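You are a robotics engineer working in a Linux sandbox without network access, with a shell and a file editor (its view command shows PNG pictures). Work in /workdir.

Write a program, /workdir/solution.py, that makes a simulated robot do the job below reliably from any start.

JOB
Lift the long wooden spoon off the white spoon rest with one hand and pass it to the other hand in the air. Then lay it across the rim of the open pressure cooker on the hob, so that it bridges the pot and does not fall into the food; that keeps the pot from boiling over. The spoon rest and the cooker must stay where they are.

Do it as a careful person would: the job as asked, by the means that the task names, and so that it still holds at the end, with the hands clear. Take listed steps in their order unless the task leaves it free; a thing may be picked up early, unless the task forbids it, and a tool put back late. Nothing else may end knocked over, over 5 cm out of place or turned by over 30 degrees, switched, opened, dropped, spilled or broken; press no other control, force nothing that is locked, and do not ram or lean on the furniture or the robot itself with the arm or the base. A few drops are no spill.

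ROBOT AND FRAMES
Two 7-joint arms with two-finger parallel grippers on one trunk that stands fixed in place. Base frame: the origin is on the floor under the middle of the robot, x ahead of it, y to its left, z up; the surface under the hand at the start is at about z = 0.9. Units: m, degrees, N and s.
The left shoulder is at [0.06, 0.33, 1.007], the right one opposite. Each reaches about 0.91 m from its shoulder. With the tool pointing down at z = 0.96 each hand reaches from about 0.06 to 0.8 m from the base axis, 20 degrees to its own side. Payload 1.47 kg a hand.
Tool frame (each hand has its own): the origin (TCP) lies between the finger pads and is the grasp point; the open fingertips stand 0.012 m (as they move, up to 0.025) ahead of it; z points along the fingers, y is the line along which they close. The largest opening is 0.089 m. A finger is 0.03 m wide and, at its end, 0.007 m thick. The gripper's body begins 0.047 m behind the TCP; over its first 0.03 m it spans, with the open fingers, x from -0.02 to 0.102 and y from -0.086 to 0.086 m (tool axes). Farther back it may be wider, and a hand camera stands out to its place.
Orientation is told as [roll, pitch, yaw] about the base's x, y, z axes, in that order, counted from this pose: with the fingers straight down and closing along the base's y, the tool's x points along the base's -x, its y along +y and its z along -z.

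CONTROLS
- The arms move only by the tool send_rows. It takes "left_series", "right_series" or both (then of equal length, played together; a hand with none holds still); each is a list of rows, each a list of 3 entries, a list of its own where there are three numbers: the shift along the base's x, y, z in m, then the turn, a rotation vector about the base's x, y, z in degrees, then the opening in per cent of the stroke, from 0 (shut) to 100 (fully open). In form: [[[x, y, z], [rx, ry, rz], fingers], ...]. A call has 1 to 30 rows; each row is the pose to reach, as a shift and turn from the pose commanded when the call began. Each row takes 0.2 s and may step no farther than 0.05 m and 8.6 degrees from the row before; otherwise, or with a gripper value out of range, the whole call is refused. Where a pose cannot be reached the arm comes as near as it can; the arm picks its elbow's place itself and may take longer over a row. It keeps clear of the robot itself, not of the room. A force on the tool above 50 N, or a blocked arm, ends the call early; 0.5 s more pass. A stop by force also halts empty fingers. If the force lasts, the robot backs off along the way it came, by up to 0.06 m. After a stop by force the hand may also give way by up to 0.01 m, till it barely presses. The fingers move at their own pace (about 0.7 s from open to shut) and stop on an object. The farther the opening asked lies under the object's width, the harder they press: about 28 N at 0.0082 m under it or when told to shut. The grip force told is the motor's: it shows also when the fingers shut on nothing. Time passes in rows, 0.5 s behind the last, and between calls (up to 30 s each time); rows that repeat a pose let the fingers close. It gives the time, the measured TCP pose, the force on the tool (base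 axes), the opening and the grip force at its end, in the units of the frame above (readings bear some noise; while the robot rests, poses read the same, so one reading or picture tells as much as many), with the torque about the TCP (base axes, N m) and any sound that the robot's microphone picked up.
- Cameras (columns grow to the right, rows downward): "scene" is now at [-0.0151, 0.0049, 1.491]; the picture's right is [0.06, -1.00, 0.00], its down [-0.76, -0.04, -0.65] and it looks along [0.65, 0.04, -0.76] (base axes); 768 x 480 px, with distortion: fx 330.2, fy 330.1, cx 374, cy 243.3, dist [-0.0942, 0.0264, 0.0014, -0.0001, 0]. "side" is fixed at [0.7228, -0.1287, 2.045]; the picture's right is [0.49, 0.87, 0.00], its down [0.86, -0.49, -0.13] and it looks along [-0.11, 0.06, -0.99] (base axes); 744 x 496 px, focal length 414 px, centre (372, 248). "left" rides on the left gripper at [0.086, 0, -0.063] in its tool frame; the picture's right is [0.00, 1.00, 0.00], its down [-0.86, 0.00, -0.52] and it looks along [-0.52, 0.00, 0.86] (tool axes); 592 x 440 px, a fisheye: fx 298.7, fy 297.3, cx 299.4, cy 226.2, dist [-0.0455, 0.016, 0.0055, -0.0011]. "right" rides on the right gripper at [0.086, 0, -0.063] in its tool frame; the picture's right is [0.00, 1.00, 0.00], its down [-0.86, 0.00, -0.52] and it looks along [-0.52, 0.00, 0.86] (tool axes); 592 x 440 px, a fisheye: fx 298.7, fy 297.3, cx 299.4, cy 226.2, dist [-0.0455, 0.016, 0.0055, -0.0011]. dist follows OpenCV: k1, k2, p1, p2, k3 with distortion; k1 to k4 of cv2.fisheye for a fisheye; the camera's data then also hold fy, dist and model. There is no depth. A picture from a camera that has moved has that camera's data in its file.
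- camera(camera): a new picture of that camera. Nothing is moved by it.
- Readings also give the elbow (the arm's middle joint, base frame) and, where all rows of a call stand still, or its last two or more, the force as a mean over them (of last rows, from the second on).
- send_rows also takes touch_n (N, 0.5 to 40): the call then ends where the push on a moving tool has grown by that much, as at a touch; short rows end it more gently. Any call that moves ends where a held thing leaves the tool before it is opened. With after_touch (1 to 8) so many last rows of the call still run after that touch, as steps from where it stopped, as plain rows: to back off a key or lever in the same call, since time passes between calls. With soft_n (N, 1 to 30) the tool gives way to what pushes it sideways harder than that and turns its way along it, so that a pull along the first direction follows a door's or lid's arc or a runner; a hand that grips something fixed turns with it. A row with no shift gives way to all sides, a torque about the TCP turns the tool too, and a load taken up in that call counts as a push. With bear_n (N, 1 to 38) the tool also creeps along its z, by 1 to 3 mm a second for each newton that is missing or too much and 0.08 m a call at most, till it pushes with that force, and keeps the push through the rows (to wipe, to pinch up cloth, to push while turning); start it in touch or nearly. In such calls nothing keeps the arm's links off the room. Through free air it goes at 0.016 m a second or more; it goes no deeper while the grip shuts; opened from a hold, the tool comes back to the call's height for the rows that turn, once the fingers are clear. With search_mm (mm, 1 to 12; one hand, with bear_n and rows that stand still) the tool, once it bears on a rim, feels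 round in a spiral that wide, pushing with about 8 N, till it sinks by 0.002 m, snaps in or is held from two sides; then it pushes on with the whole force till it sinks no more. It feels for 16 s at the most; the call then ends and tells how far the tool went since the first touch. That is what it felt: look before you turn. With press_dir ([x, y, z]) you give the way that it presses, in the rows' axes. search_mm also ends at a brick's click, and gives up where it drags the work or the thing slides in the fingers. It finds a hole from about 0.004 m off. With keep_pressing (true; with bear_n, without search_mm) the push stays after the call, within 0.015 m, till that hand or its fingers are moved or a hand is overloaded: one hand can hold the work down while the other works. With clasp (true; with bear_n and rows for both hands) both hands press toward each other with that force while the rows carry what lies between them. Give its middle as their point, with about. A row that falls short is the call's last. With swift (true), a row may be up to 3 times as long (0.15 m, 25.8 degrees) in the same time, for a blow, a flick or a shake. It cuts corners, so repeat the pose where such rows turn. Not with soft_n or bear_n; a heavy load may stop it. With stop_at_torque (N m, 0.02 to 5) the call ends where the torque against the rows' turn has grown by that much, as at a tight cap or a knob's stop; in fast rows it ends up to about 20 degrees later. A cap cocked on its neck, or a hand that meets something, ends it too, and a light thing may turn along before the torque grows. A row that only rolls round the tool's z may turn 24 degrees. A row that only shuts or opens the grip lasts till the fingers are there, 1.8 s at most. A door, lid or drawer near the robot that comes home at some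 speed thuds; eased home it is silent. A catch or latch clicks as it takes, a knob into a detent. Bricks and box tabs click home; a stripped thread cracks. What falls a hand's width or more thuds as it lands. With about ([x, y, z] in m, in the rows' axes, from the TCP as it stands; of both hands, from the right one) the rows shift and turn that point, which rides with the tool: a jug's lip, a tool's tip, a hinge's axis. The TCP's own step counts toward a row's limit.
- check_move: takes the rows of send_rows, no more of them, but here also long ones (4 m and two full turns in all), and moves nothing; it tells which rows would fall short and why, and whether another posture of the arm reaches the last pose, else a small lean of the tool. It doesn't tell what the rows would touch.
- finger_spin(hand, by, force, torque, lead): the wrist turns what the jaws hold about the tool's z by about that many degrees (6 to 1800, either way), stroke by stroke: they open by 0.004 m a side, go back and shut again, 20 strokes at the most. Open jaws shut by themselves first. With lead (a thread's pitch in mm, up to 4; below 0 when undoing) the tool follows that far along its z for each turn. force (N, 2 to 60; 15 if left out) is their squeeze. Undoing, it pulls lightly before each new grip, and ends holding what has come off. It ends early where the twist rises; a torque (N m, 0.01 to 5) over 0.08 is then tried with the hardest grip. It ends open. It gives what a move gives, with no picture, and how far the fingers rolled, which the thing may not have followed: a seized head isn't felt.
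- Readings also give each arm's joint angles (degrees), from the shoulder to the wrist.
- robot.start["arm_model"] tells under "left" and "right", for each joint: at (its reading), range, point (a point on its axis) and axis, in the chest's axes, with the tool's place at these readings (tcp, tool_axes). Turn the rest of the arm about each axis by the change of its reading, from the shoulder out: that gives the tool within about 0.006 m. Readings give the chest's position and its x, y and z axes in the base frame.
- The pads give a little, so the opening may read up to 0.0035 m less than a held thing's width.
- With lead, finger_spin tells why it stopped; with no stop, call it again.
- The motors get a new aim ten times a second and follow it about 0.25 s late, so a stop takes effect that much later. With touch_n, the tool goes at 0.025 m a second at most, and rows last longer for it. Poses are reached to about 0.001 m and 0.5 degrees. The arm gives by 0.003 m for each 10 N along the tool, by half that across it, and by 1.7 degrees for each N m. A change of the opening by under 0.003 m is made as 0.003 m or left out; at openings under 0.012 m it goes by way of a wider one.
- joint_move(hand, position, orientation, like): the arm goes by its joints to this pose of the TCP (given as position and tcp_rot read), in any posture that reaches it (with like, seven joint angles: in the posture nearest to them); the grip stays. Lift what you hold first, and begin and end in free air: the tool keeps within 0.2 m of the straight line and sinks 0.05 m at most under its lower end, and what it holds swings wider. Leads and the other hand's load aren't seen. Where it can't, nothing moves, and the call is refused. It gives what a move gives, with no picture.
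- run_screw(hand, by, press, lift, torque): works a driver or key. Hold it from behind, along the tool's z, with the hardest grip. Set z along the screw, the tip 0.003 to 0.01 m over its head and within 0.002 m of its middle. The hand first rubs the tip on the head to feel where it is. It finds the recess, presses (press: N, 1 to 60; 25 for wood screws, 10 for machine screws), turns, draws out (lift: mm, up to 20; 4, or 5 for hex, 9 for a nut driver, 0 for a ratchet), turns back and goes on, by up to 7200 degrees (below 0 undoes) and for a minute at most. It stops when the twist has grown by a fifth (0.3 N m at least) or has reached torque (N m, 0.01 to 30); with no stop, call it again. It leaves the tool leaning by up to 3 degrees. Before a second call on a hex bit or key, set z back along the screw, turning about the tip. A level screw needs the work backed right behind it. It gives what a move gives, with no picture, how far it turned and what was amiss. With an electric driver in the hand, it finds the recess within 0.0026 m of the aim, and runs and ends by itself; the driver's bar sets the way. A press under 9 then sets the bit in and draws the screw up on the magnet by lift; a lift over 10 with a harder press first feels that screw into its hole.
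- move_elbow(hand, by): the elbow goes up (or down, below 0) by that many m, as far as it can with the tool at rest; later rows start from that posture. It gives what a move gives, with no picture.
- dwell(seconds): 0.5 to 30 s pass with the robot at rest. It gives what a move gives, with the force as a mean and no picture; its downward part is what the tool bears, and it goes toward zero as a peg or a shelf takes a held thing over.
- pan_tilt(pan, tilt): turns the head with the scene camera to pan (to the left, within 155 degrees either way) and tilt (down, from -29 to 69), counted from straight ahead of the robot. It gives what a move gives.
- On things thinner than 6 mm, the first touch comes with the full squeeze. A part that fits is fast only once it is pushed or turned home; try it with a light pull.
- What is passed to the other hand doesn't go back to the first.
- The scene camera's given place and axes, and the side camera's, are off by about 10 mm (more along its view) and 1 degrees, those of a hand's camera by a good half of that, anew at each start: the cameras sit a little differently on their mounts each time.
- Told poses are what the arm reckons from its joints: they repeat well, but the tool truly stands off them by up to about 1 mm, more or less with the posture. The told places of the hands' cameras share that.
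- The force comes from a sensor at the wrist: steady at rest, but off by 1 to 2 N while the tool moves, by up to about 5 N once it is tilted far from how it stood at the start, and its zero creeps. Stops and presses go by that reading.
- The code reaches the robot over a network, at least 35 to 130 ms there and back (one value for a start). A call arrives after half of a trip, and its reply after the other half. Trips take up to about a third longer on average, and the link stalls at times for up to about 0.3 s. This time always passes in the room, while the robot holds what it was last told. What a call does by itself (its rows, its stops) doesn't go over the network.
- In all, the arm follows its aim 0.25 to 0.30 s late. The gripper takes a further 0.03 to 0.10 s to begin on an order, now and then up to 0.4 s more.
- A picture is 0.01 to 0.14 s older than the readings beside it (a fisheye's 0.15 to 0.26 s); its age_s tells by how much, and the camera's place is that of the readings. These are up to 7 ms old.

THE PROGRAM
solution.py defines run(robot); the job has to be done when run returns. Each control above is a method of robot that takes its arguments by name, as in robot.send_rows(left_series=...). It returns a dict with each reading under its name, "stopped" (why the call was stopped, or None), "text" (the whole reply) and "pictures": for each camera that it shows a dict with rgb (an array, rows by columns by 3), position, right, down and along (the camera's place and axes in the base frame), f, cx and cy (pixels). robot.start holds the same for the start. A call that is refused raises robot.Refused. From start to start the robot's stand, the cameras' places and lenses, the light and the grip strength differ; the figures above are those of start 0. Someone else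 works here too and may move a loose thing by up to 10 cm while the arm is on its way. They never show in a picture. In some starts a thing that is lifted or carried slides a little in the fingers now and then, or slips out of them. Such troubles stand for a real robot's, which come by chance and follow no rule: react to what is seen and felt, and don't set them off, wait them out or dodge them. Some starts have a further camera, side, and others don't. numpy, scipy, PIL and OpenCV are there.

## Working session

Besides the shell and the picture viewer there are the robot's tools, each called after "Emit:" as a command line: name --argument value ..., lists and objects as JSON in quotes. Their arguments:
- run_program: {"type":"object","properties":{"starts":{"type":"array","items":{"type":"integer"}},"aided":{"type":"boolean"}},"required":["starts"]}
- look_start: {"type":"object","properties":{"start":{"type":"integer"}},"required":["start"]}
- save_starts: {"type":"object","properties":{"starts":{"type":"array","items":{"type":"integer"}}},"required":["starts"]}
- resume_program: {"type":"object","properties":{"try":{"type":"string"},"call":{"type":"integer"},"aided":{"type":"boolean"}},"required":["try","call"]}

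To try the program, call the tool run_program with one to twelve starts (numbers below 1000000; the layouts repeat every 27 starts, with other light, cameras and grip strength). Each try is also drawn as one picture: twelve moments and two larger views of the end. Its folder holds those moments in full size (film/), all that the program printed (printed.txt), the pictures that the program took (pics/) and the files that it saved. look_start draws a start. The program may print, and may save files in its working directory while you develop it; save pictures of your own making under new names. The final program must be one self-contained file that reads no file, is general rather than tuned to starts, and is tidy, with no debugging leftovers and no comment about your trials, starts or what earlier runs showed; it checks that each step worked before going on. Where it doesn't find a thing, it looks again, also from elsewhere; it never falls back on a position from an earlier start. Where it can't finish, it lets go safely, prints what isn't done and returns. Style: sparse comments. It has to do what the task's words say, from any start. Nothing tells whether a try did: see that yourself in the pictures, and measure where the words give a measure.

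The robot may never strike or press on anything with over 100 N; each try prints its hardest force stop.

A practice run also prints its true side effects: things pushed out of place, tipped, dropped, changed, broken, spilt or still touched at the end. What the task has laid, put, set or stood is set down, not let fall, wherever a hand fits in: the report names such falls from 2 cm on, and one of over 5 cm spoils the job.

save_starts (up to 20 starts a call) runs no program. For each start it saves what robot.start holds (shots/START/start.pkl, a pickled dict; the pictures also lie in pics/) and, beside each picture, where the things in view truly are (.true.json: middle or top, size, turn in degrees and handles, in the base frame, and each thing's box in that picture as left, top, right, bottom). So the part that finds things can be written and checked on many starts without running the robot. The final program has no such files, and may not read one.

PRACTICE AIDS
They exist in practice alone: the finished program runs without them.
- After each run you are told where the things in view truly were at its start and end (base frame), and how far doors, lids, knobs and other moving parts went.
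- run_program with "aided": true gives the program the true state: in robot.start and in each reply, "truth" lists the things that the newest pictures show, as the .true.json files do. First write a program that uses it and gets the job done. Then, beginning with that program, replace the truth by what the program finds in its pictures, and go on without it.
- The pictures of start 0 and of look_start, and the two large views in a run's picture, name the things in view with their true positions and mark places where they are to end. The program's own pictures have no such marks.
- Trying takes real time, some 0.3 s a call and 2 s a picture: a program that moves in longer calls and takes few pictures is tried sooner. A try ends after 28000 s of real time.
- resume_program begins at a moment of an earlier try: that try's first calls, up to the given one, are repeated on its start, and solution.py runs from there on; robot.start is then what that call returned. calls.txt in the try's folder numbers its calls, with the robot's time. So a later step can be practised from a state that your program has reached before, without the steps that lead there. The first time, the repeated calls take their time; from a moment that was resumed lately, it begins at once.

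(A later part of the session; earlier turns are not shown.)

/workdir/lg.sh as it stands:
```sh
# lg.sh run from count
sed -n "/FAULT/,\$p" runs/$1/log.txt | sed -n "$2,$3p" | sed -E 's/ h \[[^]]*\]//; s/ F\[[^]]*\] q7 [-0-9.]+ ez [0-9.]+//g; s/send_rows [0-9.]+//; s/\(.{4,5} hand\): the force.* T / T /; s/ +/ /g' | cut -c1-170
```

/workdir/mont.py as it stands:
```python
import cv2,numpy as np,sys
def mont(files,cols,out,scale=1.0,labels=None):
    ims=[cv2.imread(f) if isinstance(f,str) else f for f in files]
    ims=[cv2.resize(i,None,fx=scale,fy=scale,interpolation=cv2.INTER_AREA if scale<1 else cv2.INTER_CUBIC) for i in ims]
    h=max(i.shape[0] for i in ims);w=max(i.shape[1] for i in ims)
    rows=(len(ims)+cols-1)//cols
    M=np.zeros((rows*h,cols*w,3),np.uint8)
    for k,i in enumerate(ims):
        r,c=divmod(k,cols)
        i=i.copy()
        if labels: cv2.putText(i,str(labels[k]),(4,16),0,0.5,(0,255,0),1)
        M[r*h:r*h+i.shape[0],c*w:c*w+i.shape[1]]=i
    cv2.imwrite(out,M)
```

```bash
cd /workdir; python replay.py core '018_*'; grep -E "calibrate" runs/018_start57/log.txt | cut -c1-120; for r in runs/018_*; do echo -n "$(grep -c 'feel<lay.*stopped' $r/log.txt)/$(grep -c 'heard=' $r/log.txt)/$(ls $r/pics | grep -c side.png) "; done; cp core.py solution.py; echo; tail -5 solution.py
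```

```text
18.1009   S 98 92 99 89 81 92 99 R 96/+1 85/+0 84/+2 G [3 1] [-2 -1]  Done
18.140    S 100 96 100 99 88 79 97 R 97/-0 81/-0 83/+0 G [1 1] [-3  0]  Done
18.20021  S 99 98 97 94 87 76 92 R 94/+0 85/-0 82/-1 G [ 1 -1] [-3  0]  Done
18.318264 S 99 93 100 96 93 86 96 R 97/-1 84/-2 86/-0 G [5 4] [1 2]  Done
18.322    S 100 94 99 99 90 82 100 R 95/+1 85/+1 87/+1 G [0 0] [-3  0]  Done
18.41     S 100 96 99 96 92 91 98 R 96/+1 85/+0 85/+1 G [2 3] [-1  1]  Done
18.5150   S 100 97 97 93 93 81 97 R 96/+1 85/-0 84/-1 G [0 0] [-3  0]  Done
18.555012 S 99 97 97 99 92 83 98 R 98/+1 86/-0 85/+1 G [1 2] [-2  0]  Done
18.57     S 99 97 99 96 91 91 80 97 R 95/+1 91/+1 81/+0 85/+1 G [0 0] [-4 -1]  Done
18.64007  S 100 93 96 89 90 80 96 R 95/-0 85/-0 84/-0 G [0 0] [-3  0]  Done
18.83     S 93 91 98 97 90 86 97 R 96/+1 85/+0 82/+1 G [0 1] [-2  0]  Done
18.842399 S 99 93 100 96 93 81 99 R 90/+2 88/+1 86/+1 G [1 1] [-2  1]  Done
      survey<work calibrate [-0.005  -0.0023 -0.0046  0.0003 -0.0013 -0.0009 -0.3045]
      survey<work calibrate [-0.0004  0.0052  0.0054 -0.      0.0018 -0.0064 -0.0912]
0/0/1 0/0/1 0/0/1 0/0/1 0/0/1 0/0/1 0/0/1 0/0/1 0/0/1 0/0/1 0/0/1 0/0/1 
        print(f"Not done: {steps} across the cooker ({trouble}).")
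    try:
        job.clear_hands()
    except (Trouble, robot.Refused) as trouble:
        print(f"Not done: taking the hands clear ({trouble}).")
```

```bash
cd /workdir; for r in runs/018_*; do echo -n "$(grep -c ' lay<work.*stopped' $r/log.txt) "; done; echo; sed -n '/hand_over/,$p' runs/018_start57/log.txt | tail -32 | head -24 | sed -E 's/ h \[[^]]*\]//; s/ q7 [-0-9.]+ ez [0-9.]+//g; s/send_rows [0-9.]+//; s/ +/ /g' | cut -c1-185
```

```text
1 1 1 1 1 1 1 1 1 1 1 1 
 measure_held<lay fit_spoon end [ 0.9298 -0.0598 1.042 ] mid [ 0.8031 -0.1455 1.0419] rpy [ 1. 0. -145.9] [0.7 0.45] [0.83 0.61] q 0.80
 measure_held<lay fit_spoon end [ 0.9303 -0.0594 1.0422] mid [ 0.8036 -0.1452 1.0419] rpy [ 0.4 0.1 -145.9] [0.68 0.47] [0.83 0.6 ] q 0.81
 measure_held<lay fit_spoon end [ 0.9164 -0.0695 1.0389] mid [ 0.7893 -0.1543 1.0458] rpy [ 0.4 -2.6 -146.3] [0.4 0.44] [0.79 0.57] q 0.62
 measure_held<lay fit_spoon end [ 0.9302 -0.0581 1.0497] mid [ 0.8046 -0.1449 1.0394] rpy [ 0.4 3.9 -145.4] [0.3 0.4] [0.85 0.57] q 0.49
 measure_held<lay fit_spoon end [ 0.9147 -0.0733 1.0224] mid [ 0.7884 -0.1535 1.0544] rpy [ 0.5 -12. -147.6] [0.17 0.43] [0.7 0.55] q 0.48
 measure_held<lay fit_spoon end [ 0.8825 -0.0719 1.1678] mid [ 0.8092 -0.1397 1.0519] rpy [ 5.2 49.3 -137.2] [0.01 0.11] [0.66 0.48] q 0.11
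 measure_held<lay fit_spoon end [ 0.9126 -0.0778 1.0008] mid [ 0.7909 -0.1512 1.0574] rpy [ 1.4 -21.7 -148.9] [0.07 0.29] [0.6 0.51] q 0.32
 measure_held<lay fit_spoon end [ 0.9302 -0.0593 1.0412] mid [ 0.8038 -0.1454 1.0427] rpy [ 36.4 -0.6 -145.7] [0.52 0.42] [0.81 0.61] q 0.66
 measure_held<lay fit_spoon end [ 0.9278 -0.0613 1.0431] mid [ 0.8009 -0.1466 1.0417] rpy [ -40.8 0.5 -146.1] [0.65 0.42] [0.83 0.59] q 0.75
 measure_held<lay fit_spoon end [ 0.9292 -0.0601 1.042 ] mid [ 0.8026 -0.1459 1.0419] rpy [ 0.9 0. -145.9] [0.7 0.46] [0.83 0.61] q 0.81
 measure_held<lay fit_spoon end [ 0.929 -0.0603 1.042 ] mid [ 0.8023 -0.1461 1.0419] rpy [ 0.9 0. -145.9] [0.7 0.47] [0.83 0.6 ] q 0.82
 measure_held<lay fit_spoon end [ 0.9295 -0.06 1.042 ] mid [ 0.8028 -0.1458 1.0419] rpy [ 0.9 0. -145.9] [0.7 0.45] [0.83 0.61] q 0.80
 measure_held<lay fit_spoon end [ 0.9292 -0.0601 1.042 ] mid [ 0.8025 -0.1459 1.0419] rpy [ 0.8 0. -145.9] [0.7 0.46] [0.83 0.61] q 0.81
 measure_held<lay fit_spoon end [ 0.9292 -0.0601 1.042 ] mid [ 0.8026 -0.1459 1.0419] rpy [ 1. 0. -145.9] [0.7 0.46] [0.83 0.61] q 0.81
 measure_held<lay fit_spoon end [ 0.9288 -0.0604 1.0421] mid [ 0.8021 -0.1462 1.042 ] rpy [ 0.8 0. -145.9] [0.69 0.47] [0.82 0.6 ] q 0.82
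 measure_held<lay fit_spoon end [ 0.9298 -0.0598 1.042 ] mid [ 0.8031 -0.1455 1.0419] rpy [ 1. 0. -145.9] [0.7 0.45] [0.83 0.61] q 0.80
 measure_held<lay fit_spoon end [ 0.9303 -0.0594 1.0422] mid [ 0.8036 -0.1452 1.0419] rpy [ 0.4 0.1 -145.9] [0.68 0.47] [0.83 0.6 ] q 0.81
 measure_held<lay fit_spoon end [ 0.9164 -0.0695 1.0389] mid [ 0.7893 -0.1543 1.0458] rpy [ 0.4 -2.6 -146.3] [0.4 0.44] [0.79 0.57] q 0.62
 measure_held<lay fit_spoon end [ 0.9302 -0.0581 1.0497] mid [ 0.8046 -0.1449 1.0394] rpy [ 0.4 3.9 -145.4] [0.3 0.4] [0.85 0.57] q 0.49
 measure_held<lay fit_spoon end [ 0.9147 -0.0733 1.0224] mid [ 0.7884 -0.1535 1.0544] rpy [ 0.5 -12. -147.6] [0.17 0.43] [0.7 0.55] q 0.48
 measure_held<lay fit_spoon end [ 0.8825 -0.0719 1.1678] mid [ 0.8092 -0.1397 1.0519] rpy [ 5.2 49.3 -137.2] [0.01 0.11] [0.66 0.48] q 0.11
 measure_held<lay fit_spoon end [ 0.9126 -0.0778 1.0008] mid [ 0.7909 -0.1512 1.0574] rpy [ 1.4 -21.7 -148.9] [0.07 0.29] [0.6 0.51] q 0.32
 measure_held<lay fit_spoon end [ 0.9302 -0.0593 1.0412] mid [ 0.8038 -0.1454 1.0427] rpy [ 36.4 -0.6 -145.7] [0.52 0.42] [0.81 0.61] q 0.66
 measure_held<lay fit_spoon end [ 0.9278 -0.0613 1.0431] mid [ 0.8009 -0.1466 1.0417] rpy [ -40.8 0.5 -146.1] [0.65 0.42] [0.83 0.59] q 0.75
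```

```bash
cd /workdir; for r in 57 555012; do grep -E "^[0-9]+ (hand_over|lay)|hand_over<work fit|measure_held.*q (0.9|1.0)|fit_rim" runs/018_start$r/log.txt | sed -E 's/ h \[[^]]*\]//; s/end \[[^]]*\]//; s/ F\[[^]]*\] q7 [-0-9.]+ ez [0-9.]+//g; s/send_rows [0-9.]+//; s/ +/ /g' | cut -c1-150 | sed -n '4,15p'; echo; done
```

```text
25 hand_over<work r [0.5571, 0.1331, 1.0117] [0.2, 37.5, -89.2] w 0.0136 0.0355 
26 hand_over<work r [0.5572, 0.1328, 1.0121] [0.3, 37.6, -89.6] w 0.0136 0.0136 
 hand_over<work fit_spoon mid [0.5575 0.1401 1.0081] rpy [ -0.1 -0.5 -89.8] [0.51] [0.53] q 0.96
28 hand_over<work l [0.5606, 0.2625, 1.0193] [-9.5, -2.7, -89.7] w 0.0352 0.0136 
29 hand_over<work l [0.5602, 0.3625, 1.1197] [-9.4, -2.8, -89.7] w 0.0352 0.0136 
30 lay<work r [0.557, 0.1331, 1.0904] [0.2, 37.5, -89.4] w 0.0352 0.0136 
31 lay<work l [0.6317, 0.0645, 1.2218] [-0.2, -35.1, -51.7] r [0.7925, -0.1512, 1.0846] [0.5, 38.1, -146.1] w 0.0352 0.0136 
 watch_cooker<lay fit_rim [ 0.8003 -0.1478 1.0355] [0.88 0.69] [0.92 0.74] q 0.95
 measure_held<lay fit_spoon mid [ 0.7974 -0.1482 1.0775] rpy [ -5.9 -0.4 -146.3] [0.8 0.56] [0.89 0.6 ] q 0.91
34 lay<work r [0.7945, -0.1501, 1.0847] [8.1, 38.3, -141.1] w 0.0352 0.0136 
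 watch_cooker<lay fit_rim [ 0.8 -0.147 1.036] [0.8 0.7] [0.91 0.74] q 0.91
 measure_held<lay fit_spoon mid [ 0.7992 -0.1481 1.0774] rpy [ -1.2 -0.1 -146.1] [0.82 0.53] [0.86 0.62] q 0.91

25 hand_over<work r [0.5591, 0.1325, 1.0131] [-0.3, 37.7, -90.0] w 0.0135 0.036 
26 hand_over<work r [0.5587, 0.1325, 1.0127] [0.4, 37.6, -89.5] w 0.0135 0.0135 
 hand_over<work fit_spoon mid [0.5586 0.1397 1.0077] rpy [ -1.7 -0.6 -89.7] [0.53] [0.54] q 0.99
28 hand_over<work l [0.5606, 0.2636, 1.0216] [-9.9, -3.3, -89.6] w 0.0352 0.0135 
29 hand_over<work l [0.5607, 0.3632, 1.1206] [-9.9, -3.3, -89.6] w 0.0352 0.0135 
30 lay<work r [0.5591, 0.132, 1.0924] [0.3, 37.6, -89.7] w 0.0352 0.0135 
31 lay<work l [0.6337, 0.0635, 1.2227] [0.2, -34.9, -52.1] r [0.7935, -0.1531, 1.0862] [2.2, 38.6, -144.9] w 0.0352 0.0135 
 watch_cooker<lay fit_rim [ 0.8009 -0.1483 1.0356] [0.91 0.72] [0.92 0.76] q 0.98
 measure_held<lay fit_spoon mid [ 0.7977 -0.1502 1.0813] rpy [ -3.7 0.7 -146.1] [0.83 0.49] [0.86 0.58] q 0.92
34 lay<work r [0.7967, -0.1507, 1.0587] [6.7, 37.5, -142.2] w 0.0352 0.0135 
35 lay<work r [0.7957, -0.1505, 1.0481] [7.0, 37.7, -142.0] w 0.0352 0.0135 stopped in row 9 (right hand): the force on the tool changed by as much as
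36 lay<work dwell 50.7 w 0.0352 0.0135 
```

```bash
cd /workdir; cmp core.py solution.py && grep -nE "truth|pickle|open\(|_log|FAULT" solution.py; sed -n '/def note_rim/,/def take_as_held/p' solution.py
```

```text
    def note_rim(self, rim):
        self.rim, self.rig.walls = rim, cooker_blocks(rim)

    def choose_grasp(self, hand, view):
        """The best grasp that is in reach and clear of the cooker and of the knobs in front of it."""
        ranks = {}
        for option in PICKING[hand] + FETCHING:
            tool = grasp_pose(self.spoon, *option)
            cramped = black_at_tips(tool, view)
            on_knob = cramped and tool.p[0] < self.rim[0] - 0.06
            if in_reach(hand, shifted(tool, 0.035 * UP)) and clears_cooker(tool, self.rim) and not on_knob:
                failures = sum(np.linalg.norm(tool.p - place) < 0.02 for place in self.blocked)
                ranks[option] = failures // 2, cramped
        if not ranks:
            raise Trouble(f"the {hand} hand cannot get at the spoon")
        return min(ranks, key=ranks.get)

    def go_over(self, hand, goal):
        """Move an empty hand; a far way leads over the cooker's height."""
        tool = self.rig.tool(hand)
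        shift, yaw, _ = self.rig.way(hand, goal)
        if np.hypot(*shift[:2]) > 0.12 or abs(yaw[2]) > 0.6:
            for pose in (tool, goal):
                if pose.p[2] < CLEAR_Z - 0.01:
                    self.rig.move(**{hand: shifted(pose, UP * (CLEAR_Z - pose.p[2]))})
        self.rig.move(**{hand: goal})

    def inspect(self, hand):
        """Measure the lying spoon from close by; gives the view and the grasp to use."""
        for distance in (0.27, 0.36, 0.3):
            middle = along(self.spoon, SPOON_LENGTH / 2)
            if hand == "left":
                goal = looking_at(along(self.spoon, 0.12), azimuth_of(-self.spoon.R[:, 0]), 5, distance)
            else:
                outward = azimuth_of(middle - SHOULDERS[hand])
                goal = looking_at(middle - 0.06 * heading(outward), outward, 35, distance + 0.04)
            self.go_over(hand, within_reach(hand, goal))
            view = self.rig.look(hand)
            fit = find_spoon(view)
            if fit:
                self.spoon = fit.pose
                if fit.shown[0] > 0.8:
                    return view, self.choose_grasp(hand, view)
        raise Trouble("the spoon is not where it was seen")

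    def pick(self, hand):
        rig = self.rig
        if self.spoon is None:
            self.spoon = self.search("spoon", find_spoon).pose
        overview, option = self.inspect(hand)
        for height in np.linspace(0.055, 0.09, 6):
            grasp = grasp_pose(self.spoon, *option)
            self.go_over(hand, shifted(grasp, height * UP))
            fit = fit_spoon([overview, rig.look(hand)], self.spoon, [0.015, 0.01, 0.015, 0.15, 0.05, 0.05], 0.012)
            if np.any(fit.matched < 0.65 * np.maximum(fit.shown, 0.4)):
                overview, option = self.inspect(hand)
                continue
            sunk = COUNTER_Z + HANDLE_RADIUS - along(fit.pose, option.x)[2]
            self.spoon, aimed = shifted(fit.pose, max(sunk, 0) * UP), grasp
            grasp = grasp_pose(self.spoon, *option)
            if np.hypot(*(grasp.p - aimed.p)[:2]) < 0.012:
                break
        else:
            raise Trouble("the hand could not be lined up with the spoon")

        for opening in (OPEN, NARROW):
            rig.fingers[hand] = opening
            rig.move_exactly(hand, shifted(grasp, 0.035 * UP), 0.01)
            if rig.feel(hand, grasp, 2.5):
                rig.move(**{hand: shifted(rig.tool(hand), 0.0015 * UP)})
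            if grip_of(compose(inverse(rig.tool(hand)), self.spoon))[1] < deepest_hold(option.lean):
                break
            rig.move(0.01, **{hand: shifted(rig.tool(hand), 0.02 * UP)})
        else:
            self.blocked.append(grasp.p)
            raise Trouble("the fingers met something above the handle")
        rig.grip(hand, SHUT)
        if not 0.009 < rig.width(hand) < 0.018:
            rig.grip(hand, OPEN)
            raise Trouble("the fingers did not close on the handle")
        self.take_as_held(hand, self.spoon)
        self.home, self.spoon = self.home or self.spoon, None
        rig.move(0.012, **{hand: shifted(rig.tool(hand), 0.07 * UP)})
        if option not in PICKING[hand]:
            self.put_down(hand, level_spoon(self.free_spot(), -90))
            raise Trouble("the spoon had to be set down for a better grip")

    def take_as_held(self, hand, spoon):
```

Emit:
run_program --starts '[45,61,98,213,736,2468,13579,47111,186420,390001,672345,958213]'

```text
start 45: the program ran to its end; ended at 62 s after 44 calls; force stops 0; side effects: none; picture: runs/019_start45/film.png
truly, at the start (base frame, m): wooden spoon middle [0.479, 0.139, 0.917], turned -90.0 degrees; pressure cooker middle [0.777, -0.236, 0.989], turned -105.0 degrees; spoon rest middle [0.48, 0.1, 0.914], turned -90.0 degrees; back right burner knob middle [0.681, -0.111, 0.921], turned to 0.0 degrees (shut 0.0, open 165.0); front right burner knob middle [0.681, -0.199, 0.921], turned to 0.0 degrees (shut 0.0, open 165.0)
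truly, at the end (base frame, m): wooden spoon middle [0.801, -0.148, 1.042], turned -146.0 degrees; pressure cooker middle [0.777, -0.236, 0.989], turned -105.0 degrees; whistle weight middle [0.5, -0.57, 0.973], turned -90.0 degrees; pressure cooker lid middle [0.5, -0.656, 0.938], turned -90.0 degrees; kitchen scale middle [0.49, 0.65, 0.909], turned -90.0 degrees; milk pan middle [0.725, 0.41, 0.949], turned 82.0 degrees
truly, parts that move: back right burner knob turns from 0 (shut) to 165 (open) degrees: 0 at the start, 0 to 0 on the way, 0 at the end; front right burner knob turns from 0 (shut) to 165 (open) degrees: 0 at the start, 0 to 0 on the way, 0 at the end; kitchen scale tare button slides from 0 (shut) to 2 (open) mm: -0 at the start, -0 to -0 on the way, -0 at the end; back left burner knob turns from 0 (shut) to 165 (open) degrees: 0 at the start, 0 to 0 on the way, 0 at the end; front left burner knob turns from 0 (shut) to 165 (open) degrees: 0 at the start, 0 to 0 on the way, 0 at the end; top pan unit pan drawer slides from 0 (shut) to 475 (open) mm: 0 at the start, 0 to 0 on the way, 0 at the end; top drawer unit drawer slides from 0 (shut) to 475 (open) mm: 0 at the start, 0 to 0 on the way, 0 at the end; store unit drawer slides from 0 (shut) to 475 (open) mm: 0 at the start, 0 to 0 on the way, 0 at the end
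Done: the spoon was passed from hand to hand and bridges the cooker.

start 61: the program ran to its end; ended at 61 s after 44 calls; force stops 0; side effects: none; picture: runs/019_start61/film.png
truly, at the start (base frame, m): wooden spoon middle [0.379, 0.139, 0.917], turned -90.0 degrees; pressure cooker middle [0.677, -0.236, 0.989], turned -105.0 degrees; spoon rest middle [0.38, 0.1, 0.914], turned -90.0 degrees; front left burner knob middle [0.581, 0.065, 0.921], turned to 0.0 degrees (shut 0.0, open 165.0); back left burner knob middle [0.581, -0.023, 0.921], turned to 0.0 degrees (shut 0.0, open 165.0); front right burner knob middle [0.581, -0.199, 0.921], turned to 0.0 degrees (shut 0.0, open 165.0); back right burner knob middle [0.581, -0.111, 0.921], turned to 0.0 degrees (shut 0.0, open 165.0); top pan unit pan drawer middle [0.488, 0.15, 0.78], slid to 0.0 (shut 0.0, open 0.475); milk pan middle [0.625, 0.41, 0.949], turned 82.0 degrees
truly, at the end (base frame, m): wooden spoon middle [0.701, -0.149, 1.042], turned -144.0 degrees; pressure cooker middle [0.677, -0.236, 0.989], turned -105.0 degrees; whistle weight middle [0.4, -0.57, 0.973], turned -90.0 degrees; pressure cooker lid middle [0.4, -0.656, 0.938], turned -90.0 degrees; kitchen scale tare button middle [0.304, 0.595, 0.919], slid to -0.0 (shut 0.0, open 0.002); milk pan middle [0.625, 0.41, 0.949], turned 82.0 degrees; kitchen scale middle [0.39, 0.65, 0.909], turned -90.0 degrees; front right burner knob middle [0.581, -0.199, 0.921], turned to 0.0 degrees (shut 0.0, open 165.0); top drawer unit drawer middle [0.487, -0.35, 0.78], slid to 0.0 (shut 0.0, open 0.475); spoon rest middle [0.38, 0.1, 0.914], turned -90.0 degrees
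truly, parts that move: front left burner knob turns from 0 (shut) to 165 (open) degrees: 0 at the start, 0 to 0 on the way, 0 at the end; back left burner knob turns from 0 (shut) to 165 (open) degrees: 0 at the start, 0 to 0 on the way, 0 at the end; front right burner knob turns from 0 (shut) to 165 (open) degrees: 0 at the start, 0 to 0 on the way, 0 at the end; back right burner knob turns from 0 (shut) to 165 (open) degrees: 0 at the start, 0 to 0 on the way, 0 at the end; top pan unit pan drawer slides from 0 (shut) to 475 (open) mm: 0 at the start, 0 to 0 on the way, 0 at the end; kitchen scale tare button slides from 0 (shut) to 2 (open) mm: -0 at the start, -0 to -0 on the way, -0 at the end; top drawer unit drawer slides from 0 (shut) to 475 (open) mm: 0 at the start, 0 to 0 on the way, 0 at the end; store unit drawer slides from 0 (shut) to 475 (open) mm: 0 at the start, 0 to 0 on the way, 0 at the end
Done: the spoon was passed from hand to hand and bridges the cooker.

start 98: the program ran to its end; ended at 64 s after 44 calls; force stops 0; side effects: none; picture: runs/019_start98/film.png
truly, at the start (base frame, m): wooden spoon middle [0.429, 0.139, 0.917], turned -90.0 degrees; pressure cooker middle [0.727, -0.236, 0.989], turned -105.0 degrees; spoon rest middle [0.43, 0.1, 0.914], turned -90.0 degrees; front right burner knob middle [0.631, -0.199, 0.921], turned to 0.0 degrees (shut 0.0, open 165.0); front left burner knob middle [0.631, 0.065, 0.921], turned to 0.0 degrees (shut 0.0, open 165.0); back right burner knob middle [0.631, -0.111, 0.921], turned to 0.0 degrees (shut 0.0, open 165.0)
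truly, at the end (base frame, m): wooden spoon middle [0.751, -0.149, 1.042], turned -145.0 degrees; pressure cooker middle [0.727, -0.236, 0.989], turned -105.0 degrees; whistle weight middle [0.45, -0.57, 0.973], turned -90.0 degrees; kitchen scale tare button middle [0.354, 0.595, 0.919], slid to -0.0 (shut 0.0, open 0.002); pressure cooker lid middle [0.45, -0.656, 0.938], turned -90.0 degrees; kitchen scale middle [0.44, 0.65, 0.909], turned -90.0 degrees; milk pan middle [0.675, 0.41, 0.949], turned 82.0 degrees; front right burner knob middle [0.631, -0.199, 0.921], turned to 0.0 degrees (shut 0.0, open 165.0); spoon rest middle [0.43, 0.1, 0.914], turned -90.0 degrees
truly, parts that move: front right burner knob turns from 0 (shut) to 165 (open) degrees: 0 at the start, 0 to 0 on the way, 0 at the end; front left burner knob turns from 0 (shut) to 165 (open) degrees: 0 at the start, 0 to 0 on the way, 0 at the end; back right burner knob turns from 0 (shut) to 165 (open) degrees: 0 at the start, 0 to 0 on the way, 0 at the end; kitchen scale tare button slides from 0 (shut) to 2 (open) mm: -0 at the start, -0 to -0 on the way, -0 at the end; back left burner knob turns from 0 (shut) to 165 (open) degrees: 0 at the start, 0 to 0 on the way, 0 at the end; top pan unit pan drawer slides from 0 (shut) to 475 (open) mm: 0 at the start, 0 to 0 on the way, 0 at the end; top drawer unit drawer slides from 0 (shut) to 475 (open) mm: 0 at the start, 0 to 0 on the way, 0 at the end; store unit drawer slides from 0 (shut) to 475 (open) mm: 0 at the start, 0 to 0 on the way, 0 at the end
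Done: the spoon was passed from hand to hand and bridges the cooker.

start 213: the program ran to its end; ended at 63 s after 44 calls; force stops 0; side effects: none; picture: runs/019_start213/film.png
truly, at the start (base frame, m): wooden spoon middle [0.429, 0.139, 0.917], turned -90.0 degrees; pressure cooker middle [0.727, -0.236, 0.989], turned -105.0 degrees; spoon rest middle [0.43, 0.1, 0.914], turned -90.0 degrees; front right burner knob middle [0.631, -0.199, 0.921], turned to 0.0 degrees (shut 0.0, open 165.0); back right burner knob middle [0.631, -0.111, 0.921], turned to 0.0 degrees (shut 0.0, open 165.0); front left burner knob middle [0.631, 0.065, 0.921], turned to 0.0 degrees (shut 0.0, open 165.0); back left burner knob middle [0.631, -0.023, 0.921], turned to 0.0 degrees (shut 0.0, open 165.0); top pan unit pan drawer middle [0.538, 0.15, 0.78], slid to 0.0 (shut 0.0, open 0.475); milk pan middle [0.675, 0.41, 0.949], turned 82.0 degrees
truly, at the end (base frame, m): wooden spoon middle [0.75, -0.15, 1.042], turned -145.0 degrees; pressure cooker middle [0.727, -0.236, 0.989], turned -105.0 degrees; whistle weight middle [0.45, -0.57, 0.973], turned -90.0 degrees; kitchen scale tare button middle [0.354, 0.595, 0.919], slid to -0.0 (shut 0.0, open 0.002); pressure cooker lid middle [0.45, -0.656, 0.938], turned -90.0 degrees; kitchen scale middle [0.44, 0.65, 0.909], turned -90.0 degrees; milk pan middle [0.675, 0.41, 0.949], turned 82.0 degrees; front right burner knob middle [0.631, -0.199, 0.921], turned to 0.0 degrees (shut 0.0, open 165.0); spoon rest middle [0.43, 0.1, 0.914], turned -90.0 degrees
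truly, parts that move: front right burner knob turns from 0 (shut) to 165 (open) degrees: 0 at the start, 0 to 0 on the way, 0 at the end; back right burner knob turns from 0 (shut) to 165 (open) degrees: 0 at the start, 0 to 0 on the way, 0 at the end; front left burner knob turns from 0 (shut) to 165 (open) degrees: 0 at the start, 0 to 0 on the way, 0 at the end; back left burner knob turns from 0 (shut) to 165 (open) degrees: 0 at the start, 0 to 0 on the way, 0 at the end; top pan unit pan drawer slides from 0 (shut) to 475 (open) mm: 0 at the start, 0 to 0 on the way, 0 at the end; kitchen scale tare button slides from 0 (shut) to 2 (open) mm: -0 at the start, -0 to -0 on the way, -0 at the end; top drawer unit drawer slides from 0 (shut) to 475 (open) mm: 0 at the start, 0 to 0 on the way, 0 at the end; store unit drawer slides from 0 (shut) to 475 (open) mm: 0 at the start, 0 to 0 on the way, 0 at the end
Done: the spoon was passed from hand to hand and bridges the cooker.

start 736: the program ran to its end; ended at 61 s after 44 calls; force stops 0; side effects: none; picture: runs/019_start736/film.png
truly, at the start (base frame, m): wooden spoon middle [0.379, 0.139, 0.917], turned -90.0 degrees; pressure cooker middle [0.677, -0.236, 0.989], turned -105.0 degrees; back right burner knob middle [0.581, -0.111, 0.921], turned to 0.0 degrees (shut 0.0, open 165.0); front right burner knob middle [0.581, -0.199, 0.921], turned to 0.0 degrees (shut 0.0, open 165.0); spoon rest middle [0.38, 0.1, 0.914], turned -90.0 degrees; back left burner knob middle [0.581, -0.023, 0.921], turned to 0.0 degrees (shut 0.0, open 165.0); front left burner knob middle [0.581, 0.065, 0.921], turned to 0.0 degrees (shut 0.0, open 165.0)
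truly, at the end (base frame, m): wooden spoon middle [0.699, -0.151, 1.042], turned -144.0 degrees; pressure cooker middle [0.677, -0.236, 0.989], turned -105.0 degrees; whistle weight middle [0.4, -0.57, 0.973], turned -90.0 degrees; pressure cooker lid middle [0.4, -0.656, 0.938], turned -90.0 degrees; kitchen scale tare button middle [0.304, 0.595, 0.919], slid to -0.0 (shut 0.0, open 0.002); milk pan middle [0.625, 0.41, 0.949], turned 82.0 degrees; kitchen scale middle [0.39, 0.65, 0.909], turned -90.0 degrees; front right burner knob middle [0.581, -0.199, 0.921], turned to 0.0 degrees (shut 0.0, open 165.0); top drawer unit drawer middle [0.487, -0.35, 0.78], slid to 0.0 (shut 0.0, open 0.475); spoon rest middle [0.38, 0.1, 0.914], turned -90.0 degrees
truly, parts that move: back right burner knob turns from 0 (shut) to 165 (open) degrees: 0 at the start, 0 to 0 on the way, 0 at the end; front right burner knob turns from 0 (shut) to 165 (open) degrees: 0 at the start, 0 to 0 on the way, 0 at the end; back left burner knob turns from 0 (shut) to 165 (open) degrees: 0 at the start, 0 to 0 on the way, 0 at the end; front left burner knob turns from 0 (shut) to 165 (open) degrees: 0 at the start, 0 to 0 on the way, 0 at the end; kitchen scale tare button slides from 0 (shut) to 2 (open) mm: -0 at the start, -0 to -0 on the way, -0 at the end; top drawer unit drawer slides from 0 (shut) to 475 (open) mm: 0 at the start, 0 to 0 on the way, 0 at the end; top pan unit pan drawer slides from 0 (shut) to 475 (open) mm: 0 at the start, 0 to 0 on the way, 0 at the end; store unit drawer slides from 0 (shut) to 475 (open) mm: 0 at the start, 0 to 0 on the way, 0 at the end
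Done: the spoon was passed from hand to hand and bridges the cooker.

start 2468: the program ran to its end; ended at 62 s after 44 calls; force stops 0; side effects: none; picture: runs/019_start2468/film.png
truly, at the start (base frame, m): wooden spoon middle [0.429, 0.139, 0.917], turned -90.0 degrees; pressure cooker middle [0.727, -0.236, 0.989], turned -105.0 degrees; spoon rest middle [0.43, 0.1, 0.914], turned -90.0 degrees; front right burner knob middle [0.631, -0.199, 0.921], turned to 0.0 degrees (shut 0.0, open 165.0); back right burner knob middle [0.631, -0.111, 0.921], turned to 0.0 degrees (shut 0.0, open 165.0); back left burner knob middle [0.631, -0.023, 0.921], turned to 0.0 degrees (shut 0.0, open 165.0); front left burner knob middle [0.631, 0.065, 0.921], turned to 0.0 degrees (shut 0.0, open 165.0)
truly, at the end (base frame, m): wooden spoon middle [0.749, -0.149, 1.042], turned -145.0 degrees; pressure cooker middle [0.727, -0.236, 0.989], turned -105.0 degrees; whistle weight middle [0.45, -0.57, 0.973], turned -90.0 degrees; kitchen scale tare button middle [0.354, 0.595, 0.919], slid to -0.0 (shut 0.0, open 0.002); pressure cooker lid middle [0.45, -0.656, 0.938], turned -90.0 degrees; kitchen scale middle [0.44, 0.65, 0.909], turned -90.0 degrees; milk pan middle [0.675, 0.41, 0.949], turned 82.0 degrees; front right burner knob middle [0.631, -0.199, 0.921], turned to 0.0 degrees (shut 0.0, open 165.0); spoon rest middle [0.43, 0.1, 0.914], turned -90.0 degrees
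truly, parts that move: front right burner knob turns from 0 (shut) to 165 (open) degrees: 0 at the start, 0 to 0 on the way, 0 at the end; back right burner knob turns from 0 (shut) to 165 (open) degrees: 0 at the start, 0 to 0 on the way, 0 at the end; back left burner knob turns from 0 (shut) to 165 (open) degrees: 0 at the start, 0 to 0 on the way, 0 at the end; front left burner knob turns from 0 (shut) to 165 (open) degrees: 0 at the start, 0 to 0 on the way, 0 at the end; kitchen scale tare button slides from 0 (shut) to 2 (open) mm: -0 at the start, -0 to -0 on the way, -0 at the end; top pan unit pan drawer slides from 0 (shut) to 475 (open) mm: 0 at the start, 0 to 0 on the way, 0 at the end; top drawer unit drawer slides from 0 (shut) to 475 (open) mm: 0 at the start, 0 to 0 on the way, 0 at the end; store unit drawer slides from 0 (shut) to 475 (open) mm: 0 at the start, 0 to 0 on the way, 0 at the end
Done: the spoon was passed from hand to hand and bridges the cooker.

start 13579: the program ran to its end; ended at 64 s after 44 calls; force stops 0; side effects: none; picture: runs/019_start13579/film.png
truly, at the start (base frame, m): wooden spoon middle [0.429, 0.139, 0.917], turned -90.0 degrees; pressure cooker middle [0.727, -0.236, 0.989], turned -105.0 degrees; spoon rest middle [0.43, 0.1, 0.914], turned -90.0 degrees; front left burner knob middle [0.631, 0.065, 0.921], turned to 0.0 degrees (shut 0.0, open 165.0)
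truly, at the end (base frame, m): wooden spoon middle [0.751, -0.149, 1.042], turned -145.0 degrees; pressure cooker middle [0.727, -0.236, 0.989], turned -105.0 degrees; whistle weight middle [0.45, -0.57, 0.973], turned -90.0 degrees; kitchen scale tare button middle [0.354, 0.595, 0.919], slid to -0.0 (shut 0.0, open 0.002); pressure cooker lid middle [0.45, -0.656, 0.938], turned -90.0 degrees; kitchen scale middle [0.44, 0.65, 0.909], turned -90.0 degrees; milk pan middle [0.675, 0.41, 0.949], turned 82.0 degrees; front right burner knob middle [0.631, -0.199, 0.921], turned to 0.0 degrees (shut 0.0, open 165.0); spoon rest middle [0.43, 0.1, 0.914], turned -90.0 degrees
truly, parts that move: front left burner knob turns from 0 (shut) to 165 (open) degrees: 0 at the start, 0 to 0 on the way, 0 at the end; kitchen scale tare button slides from 0 (shut) to 2 (open) mm: -0 at the start, -0 to -0 on the way, -0 at the end; front right burner knob turns from 0 (shut) to 165 (open) degrees: 0 at the start, 0 to 0 on the way, 0 at the end; back right burner knob turns from 0 (shut) to 165 (open) degrees: 0 at the start, 0 to 0 on the way, 0 at the end; back left burner knob turns from 0 (shut) to 165 (open) degrees: 0 at the start, 0 to 0 on the way, 0 at the end; top pan unit pan drawer slides from 0 (shut) to 475 (open) mm: 0 at the start, 0 to 0 on the way, 0 at the end; top drawer unit drawer slides from 0 (shut) to 475 (open) mm: 0 at the start, 0 to 0 on the way, 0 at the end; store unit drawer slides from 0 (shut) to 475 (open) mm: 0 at the start, 0 to 0 on the way, 0 at the end
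Done: the spoon was passed from hand to hand and bridges the cooker.

start 47111: the program ran to its end; ended at 58 s after 44 calls; force stops 0; side effects: none; picture: runs/019_start47111/film.png
truly, at the start (base frame, m): wooden spoon middle [0.379, 0.139, 0.917], turned -90.0 degrees; pressure cooker middle [0.677, -0.236, 0.989], turned -105.0 degrees; spoon rest middle [0.38, 0.1, 0.914], turned -90.0 degrees; front left burner knob middle [0.581, 0.065, 0.921], turned to 0.0 degrees (shut 0.0, open 165.0); back left burner knob middle [0.581, -0.023, 0.921], turned to 0.0 degrees (shut 0.0, open 165.0); front right burner knob middle [0.581, -0.199, 0.921], turned to 0.0 degrees (shut 0.0, open 165.0); back right burner knob middle [0.581, -0.111, 0.921], turned to 0.0 degrees (shut 0.0, open 165.0); milk pan middle [0.625, 0.41, 0.949], turned 82.0 degrees
truly, at the end (base frame, m): wooden spoon middle [0.7, -0.149, 1.042], turned -144.0 degrees; pressure cooker middle [0.677, -0.236, 0.989], turned -105.0 degrees; whistle weight middle [0.4, -0.57, 0.973], turned -90.0 degrees; pressure cooker lid middle [0.4, -0.656, 0.938], turned -90.0 degrees; milk pan middle [0.625, 0.41, 0.949], turned 82.0 degrees; kitchen scale middle [0.39, 0.65, 0.909], turned -90.0 degrees; front right burner knob middle [0.581, -0.199, 0.921], turned to 0.0 degrees (shut 0.0, open 165.0); top drawer unit drawer middle [0.488, -0.35, 0.78], slid to 0.0 (shut 0.0, open 0.475); spoon rest middle [0.38, 0.1, 0.914], turned -90.0 degrees
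truly, parts that move: front left burner knob turns from 0 (shut) to 165 (open) degrees: 0 at the start, 0 to 0 on the way, 0 at the end; back left burner knob turns from 0 (shut) to 165 (open) degrees: 0 at the start, 0 to 0 on the way, 0 at the end; front right burner knob turns from 0 (shut) to 165 (open) degrees: 0 at the start, 0 to 0 on the way, 0 at the end; back right burner knob turns from 0 (shut) to 165 (open) degrees: 0 at the start, 0 to 0 on the way, 0 at the end; kitchen scale tare button slides from 0 (shut) to 2 (open) mm: -0 at the start, -0 to -0 on the way, -0 at the end; top drawer unit drawer slides from 0 (shut) to 475 (open) mm: 0 at the start, 0 to 0 on the way, 0 at the end; top pan unit pan drawer slides from 0 (shut) to 475 (open) mm: 0 at the start, 0 to 0 on the way, 0 at the end; store unit drawer slides from 0 (shut) to 475 (open) mm: 0 at the start, 0 to 0 on the way, 0 at the end
Done: the spoon was passed from hand to hand and bridges the cooker.

start 186420: the program ran to its end; ended at 64 s after 44 calls; force stops 0; side effects: none; picture: runs/019_start186420/film.png
truly, at the start (base frame, m): wooden spoon middle [0.479, 0.139, 0.917], turned -90.0 degrees; pressure cooker middle [0.777, -0.236, 0.989], turned -105.0 degrees; spoon rest middle [0.48, 0.1, 0.914], turned -90.0 degrees
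truly, at the end (base frame, m): wooden spoon middle [0.801, -0.149, 1.042], turned -146.0 degrees; pressure cooker middle [0.777, -0.236, 0.989], turned -105.0 degrees; whistle weight middle [0.5, -0.57, 0.973], turned -90.0 degrees; pressure cooker lid middle [0.5, -0.656, 0.938], turned -90.0 degrees; kitchen scale middle [0.49, 0.65, 0.909], turned -90.0 degrees; milk pan middle [0.725, 0.41, 0.949], turned 82.0 degrees
truly, parts that move: kitchen scale tare button slides from 0 (shut) to 2 (open) mm: -0 at the start, -0 to -0 on the way, -0 at the end; back right burner knob turns from 0 (shut) to 165 (open) degrees: 0 at the start, 0 to 0 on the way, 0 at the end; front right burner knob turns from 0 (shut) to 165 (open) degrees: 0 at the start, 0 to 0 on the way, 0 at the end; back left burner knob turns from 0 (shut) to 165 (open) degrees: 0 at the start, 0 to 0 on the way, 0 at the end; front left burner knob turns from 0 (shut) to 165 (open) degrees: 0 at the start, 0 to 0 on the way, 0 at the end; top pan unit pan drawer slides from 0 (shut) to 475 (open) mm: 0 at the start, 0 to 0 on the way, 0 at the end; top drawer unit drawer slides from 0 (shut) to 475 (open) mm: 0 at the start, 0 to 0 on the way, 0 at the end; store unit drawer slides from 0 (shut) to 475 (open) mm: 0 at the start, 0 to 0 on the way, 0 at the end
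Done: the spoon was passed from hand to hand and bridges the cooker.

start 390001: the program ran to its end; ended at 64 s after 44 calls; force stops 0; side effects: none; picture: runs/019_start390001/film.png
truly, at the start (base frame, m): wooden spoon middle [0.379, 0.139, 0.917], turned -90.0 degrees; pressure cooker middle [0.677, -0.236, 0.989], turned -105.0 degrees; spoon rest middle [0.38, 0.1, 0.914], turned -90.0 degrees; front left burner knob middle [0.581, 0.065, 0.921], turned to 0.0 degrees (shut 0.0, open 165.0); back left burner knob middle [0.581, -0.023, 0.921], turned to 0.0 degrees (shut 0.0, open 165.0); back right burner knob middle [0.581, -0.111, 0.921], turned to 0.0 degrees (shut 0.0, open 165.0); front right burner knob middle [0.581, -0.199, 0.921], turned to 0.0 degrees (shut 0.0, open 165.0)
truly, at the end (base frame, m): wooden spoon middle [0.701, -0.147, 1.042], turned -144.0 degrees; pressure cooker middle [0.677, -0.236, 0.989], turned -105.0 degrees; whistle weight middle [0.4, -0.57, 0.973], turned -90.0 degrees; pressure cooker lid middle [0.4, -0.656, 0.938], turned -90.0 degrees; kitchen scale tare button middle [0.304, 0.595, 0.919], slid to -0.0 (shut 0.0, open 0.002); milk pan middle [0.625, 0.41, 0.949], turned 82.0 degrees; kitchen scale middle [0.39, 0.65, 0.909], turned -90.0 degrees; front right burner knob middle [0.581, -0.199, 0.921], turned to 0.0 degrees (shut 0.0, open 165.0); top drawer unit drawer middle [0.487, -0.35, 0.78], slid to 0.0 (shut 0.0, open 0.475); spoon rest middle [0.38, 0.1, 0.914], turned -90.0 degrees
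truly, parts that move: front left burner knob turns from 0 (shut) to 165 (open) degrees: 0 at the start, 0 to 0 on the way, 0 at the end; back left burner knob turns from 0 (shut) to 165 (open) degrees: 0 at the start, 0 to 0 on the way, 0 at the end; back right burner knob turns from 0 (shut) to 165 (open) degrees: 0 at the start, 0 to 0 on the way, 0 at the end; front right burner knob turns from 0 (shut) to 165 (open) degrees: 0 at the start, 0 to 0 on the way, 0 at the end; kitchen scale tare button slides from 0 (shut) to 2 (open) mm: -0 at the start, -0 to -0 on the way, -0 at the end; top drawer unit drawer slides from 0 (shut) to 475 (open) mm: 0 at the start, 0 to 0 on the way, 0 at the end; top pan unit pan drawer slides from 0 (shut) to 475 (open) mm: 0 at the start, 0 to 0 on the way, 0 at the end; store unit drawer slides from 0 (shut) to 475 (open) mm: 0 at the start, 0 to 0 on the way, 0 at the end
Done: the spoon was passed from hand to hand and bridges the cooker.

start 672345: the program ran to its end; ended at 63 s after 48 calls; force stops 0; side effects: none; picture: runs/019_start672345/film.png
truly, at the start (base frame, m): wooden spoon middle [0.479, 0.139, 0.917], turned -90.0 degrees; pressure cooker middle [0.777, -0.236, 0.989], turned -105.0 degrees; spoon rest middle [0.48, 0.1, 0.914], turned -90.0 degrees; front left burner knob middle [0.681, 0.065, 0.921], turned to 0.0 degrees (shut 0.0, open 165.0); back right burner knob middle [0.681, -0.111, 0.921], turned to 0.0 degrees (shut 0.0, open 165.0); front right burner knob middle [0.681, -0.199, 0.921], turned to 0.0 degrees (shut 0.0, open 165.0)
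truly, at the end (base frame, m): wooden spoon middle [0.802, -0.151, 1.042], turned -146.0 degrees; pressure cooker middle [0.777, -0.236, 0.989], turned -105.0 degrees; whistle weight middle [0.5, -0.57, 0.973], turned -90.0 degrees; kitchen scale tare button middle [0.404, 0.595, 0.919], slid to -0.0 (shut 0.0, open 0.002); pressure cooker lid middle [0.5, -0.656, 0.938], turned -90.0 degrees; kitchen scale middle [0.49, 0.65, 0.909], turned -90.0 degrees; milk pan middle [0.725, 0.41, 0.949], turned 82.0 degrees
truly, parts that move: front left burner knob turns from 0 (shut) to 165 (open) degrees: 0 at the start, 0 to 0 on the way, 0 at the end; back right burner knob turns from 0 (shut) to 165 (open) degrees: 0 at the start, 0 to 0 on the way, 0 at the end; front right burner knob turns from 0 (shut) to 165 (open) degrees: 0 at the start, 0 to 0 on the way, 0 at the end; kitchen scale tare button slides from 0 (shut) to 2 (open) mm: -0 at the start, -0 to -0 on the way, -0 at the end; back left burner knob turns from 0 (shut) to 165 (open) degrees: 0 at the start, 0 to 0 on the way, 0 at the end; top pan unit pan drawer slides from 0 (shut) to 475 (open) mm: 0 at the start, 0 to 0 on the way, 0 at the end; top drawer unit drawer slides from 0 (shut) to 475 (open) mm: 0 at the start, 0 to 0 on the way, 0 at the end; store unit drawer slides from 0 (shut) to 475 (open) mm: 0 at the start, 0 to 0 on the way, 0 at the end
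Done: the spoon was passed from hand to hand and bridges the cooker.

start 958213: the program ran to its end; ended at 59 s after 44 calls; force stops 0; side effects: none; picture: runs/019_start958213/film.png
truly, at the start (base frame, m): wooden spoon middle [0.379, 0.139, 0.917], turned -90.0 degrees; pressure cooker middle [0.677, -0.236, 0.989], turned -105.0 degrees; spoon rest middle [0.38, 0.1, 0.914], turned -90.0 degrees; front right burner knob middle [0.581, -0.199, 0.921], turned to 0.0 degrees (shut 0.0, open 165.0); back right burner knob middle [0.581, -0.111, 0.921], turned to 0.0 degrees (shut 0.0, open 165.0); back left burner knob middle [0.581, -0.023, 0.921], turned to 0.0 degrees (shut 0.0, open 165.0); front left burner knob middle [0.581, 0.065, 0.921], turned to 0.0 degrees (shut 0.0, open 165.0)
truly, at the end (base frame, m): wooden spoon middle [0.701, -0.149, 1.042], turned -144.0 degrees; pressure cooker middle [0.677, -0.236, 0.989], turned -105.0 degrees; whistle weight middle [0.4, -0.57, 0.973], turned -90.0 degrees; pressure cooker lid middle [0.4, -0.656, 0.938], turned -90.0 degrees; milk pan middle [0.625, 0.41, 0.949], turned 82.0 degrees; kitchen scale middle [0.39, 0.65, 0.909], turned -90.0 degrees; front right burner knob middle [0.581, -0.199, 0.921], turned to 0.0 degrees (shut 0.0, open 165.0); top drawer unit drawer middle [0.487, -0.35, 0.78], slid to 0.0 (shut 0.0, open 0.475); spoon rest middle [0.38, 0.1, 0.914], turned -90.0 degrees
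truly, parts that move: front right burner knob turns from 0 (shut) to 165 (open) degrees: 0 at the start, 0 to 0 on the way, 0 at the end; back right burner knob turns from 0 (shut) to 165 (open) degrees: 0 at the start, 0 to 0 on the way, 0 at the end; back left burner knob turns from 0 (shut) to 165 (open) degrees: 0 at the start, 0 to 0 on the way, 0 at the end; front left burner knob turns from 0 (shut) to 165 (open) degrees: 0 at the start, 0 to 0 on the way, 0 at the end; kitchen scale tare button slides from 0 (shut) to 2 (open) mm: -0 at the start, -0 to -0 on the way, -0 at the end; top drawer unit drawer slides from 0 (shut) to 475 (open) mm: 0 at the start, 0 to 0 on the way, 0 at the end; top pan unit pan drawer slides from 0 (shut) to 475 (open) mm: 0 at the start, 0 to 0 on the way, 0 at the end; store unit drawer slides from 0 (shut) to 475 (open) mm: 0 at the start, 0 to 0 on the way, 0 at the end
Done: the spoon was passed from hand to hand and bridges the cooker.
```

```bash
cd /workdir; tail -17 runs/019_start672345/calls.txt | cut -c1-110; python - <<'E'
import glob,cv2
from mont import mont
ims=[];lab=[]
for r in sorted(glob.glob('runs/019_*')):
    R=sorted(glob.glob(r+'/pics/*_right.png'));L=sorted(glob.glob(r+'/pics/*_left.png'))
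    ims+=[cv2.resize(cv2.imread(R[5])[20:420,60:540],(240,200),interpolation=cv2.INTER_AREA),cv2.imread(L[-1])[105:305,180:420][::-1,::-1]];lab+=[r[14:],'']
mont(ims,6,'v/final12.png',1.0,lab)
E
```

```text
32 46.4 s camera
33 46.5 s camera
34 49.2 s send_rows
35 50.8 s send_rows
36 51.8 s dwell
37 51.9 s camera
38 52.0 s camera
39 53.6 s send_rows
40 54.7 s dwell
41 54.8 s camera
42 54.9 s camera
43 56.2 s send_rows
44 57.8 s send_rows
45 59.4 s send_rows
46 59.4 s camera
47 59.5 s camera
48 62.5 s send_rows
```

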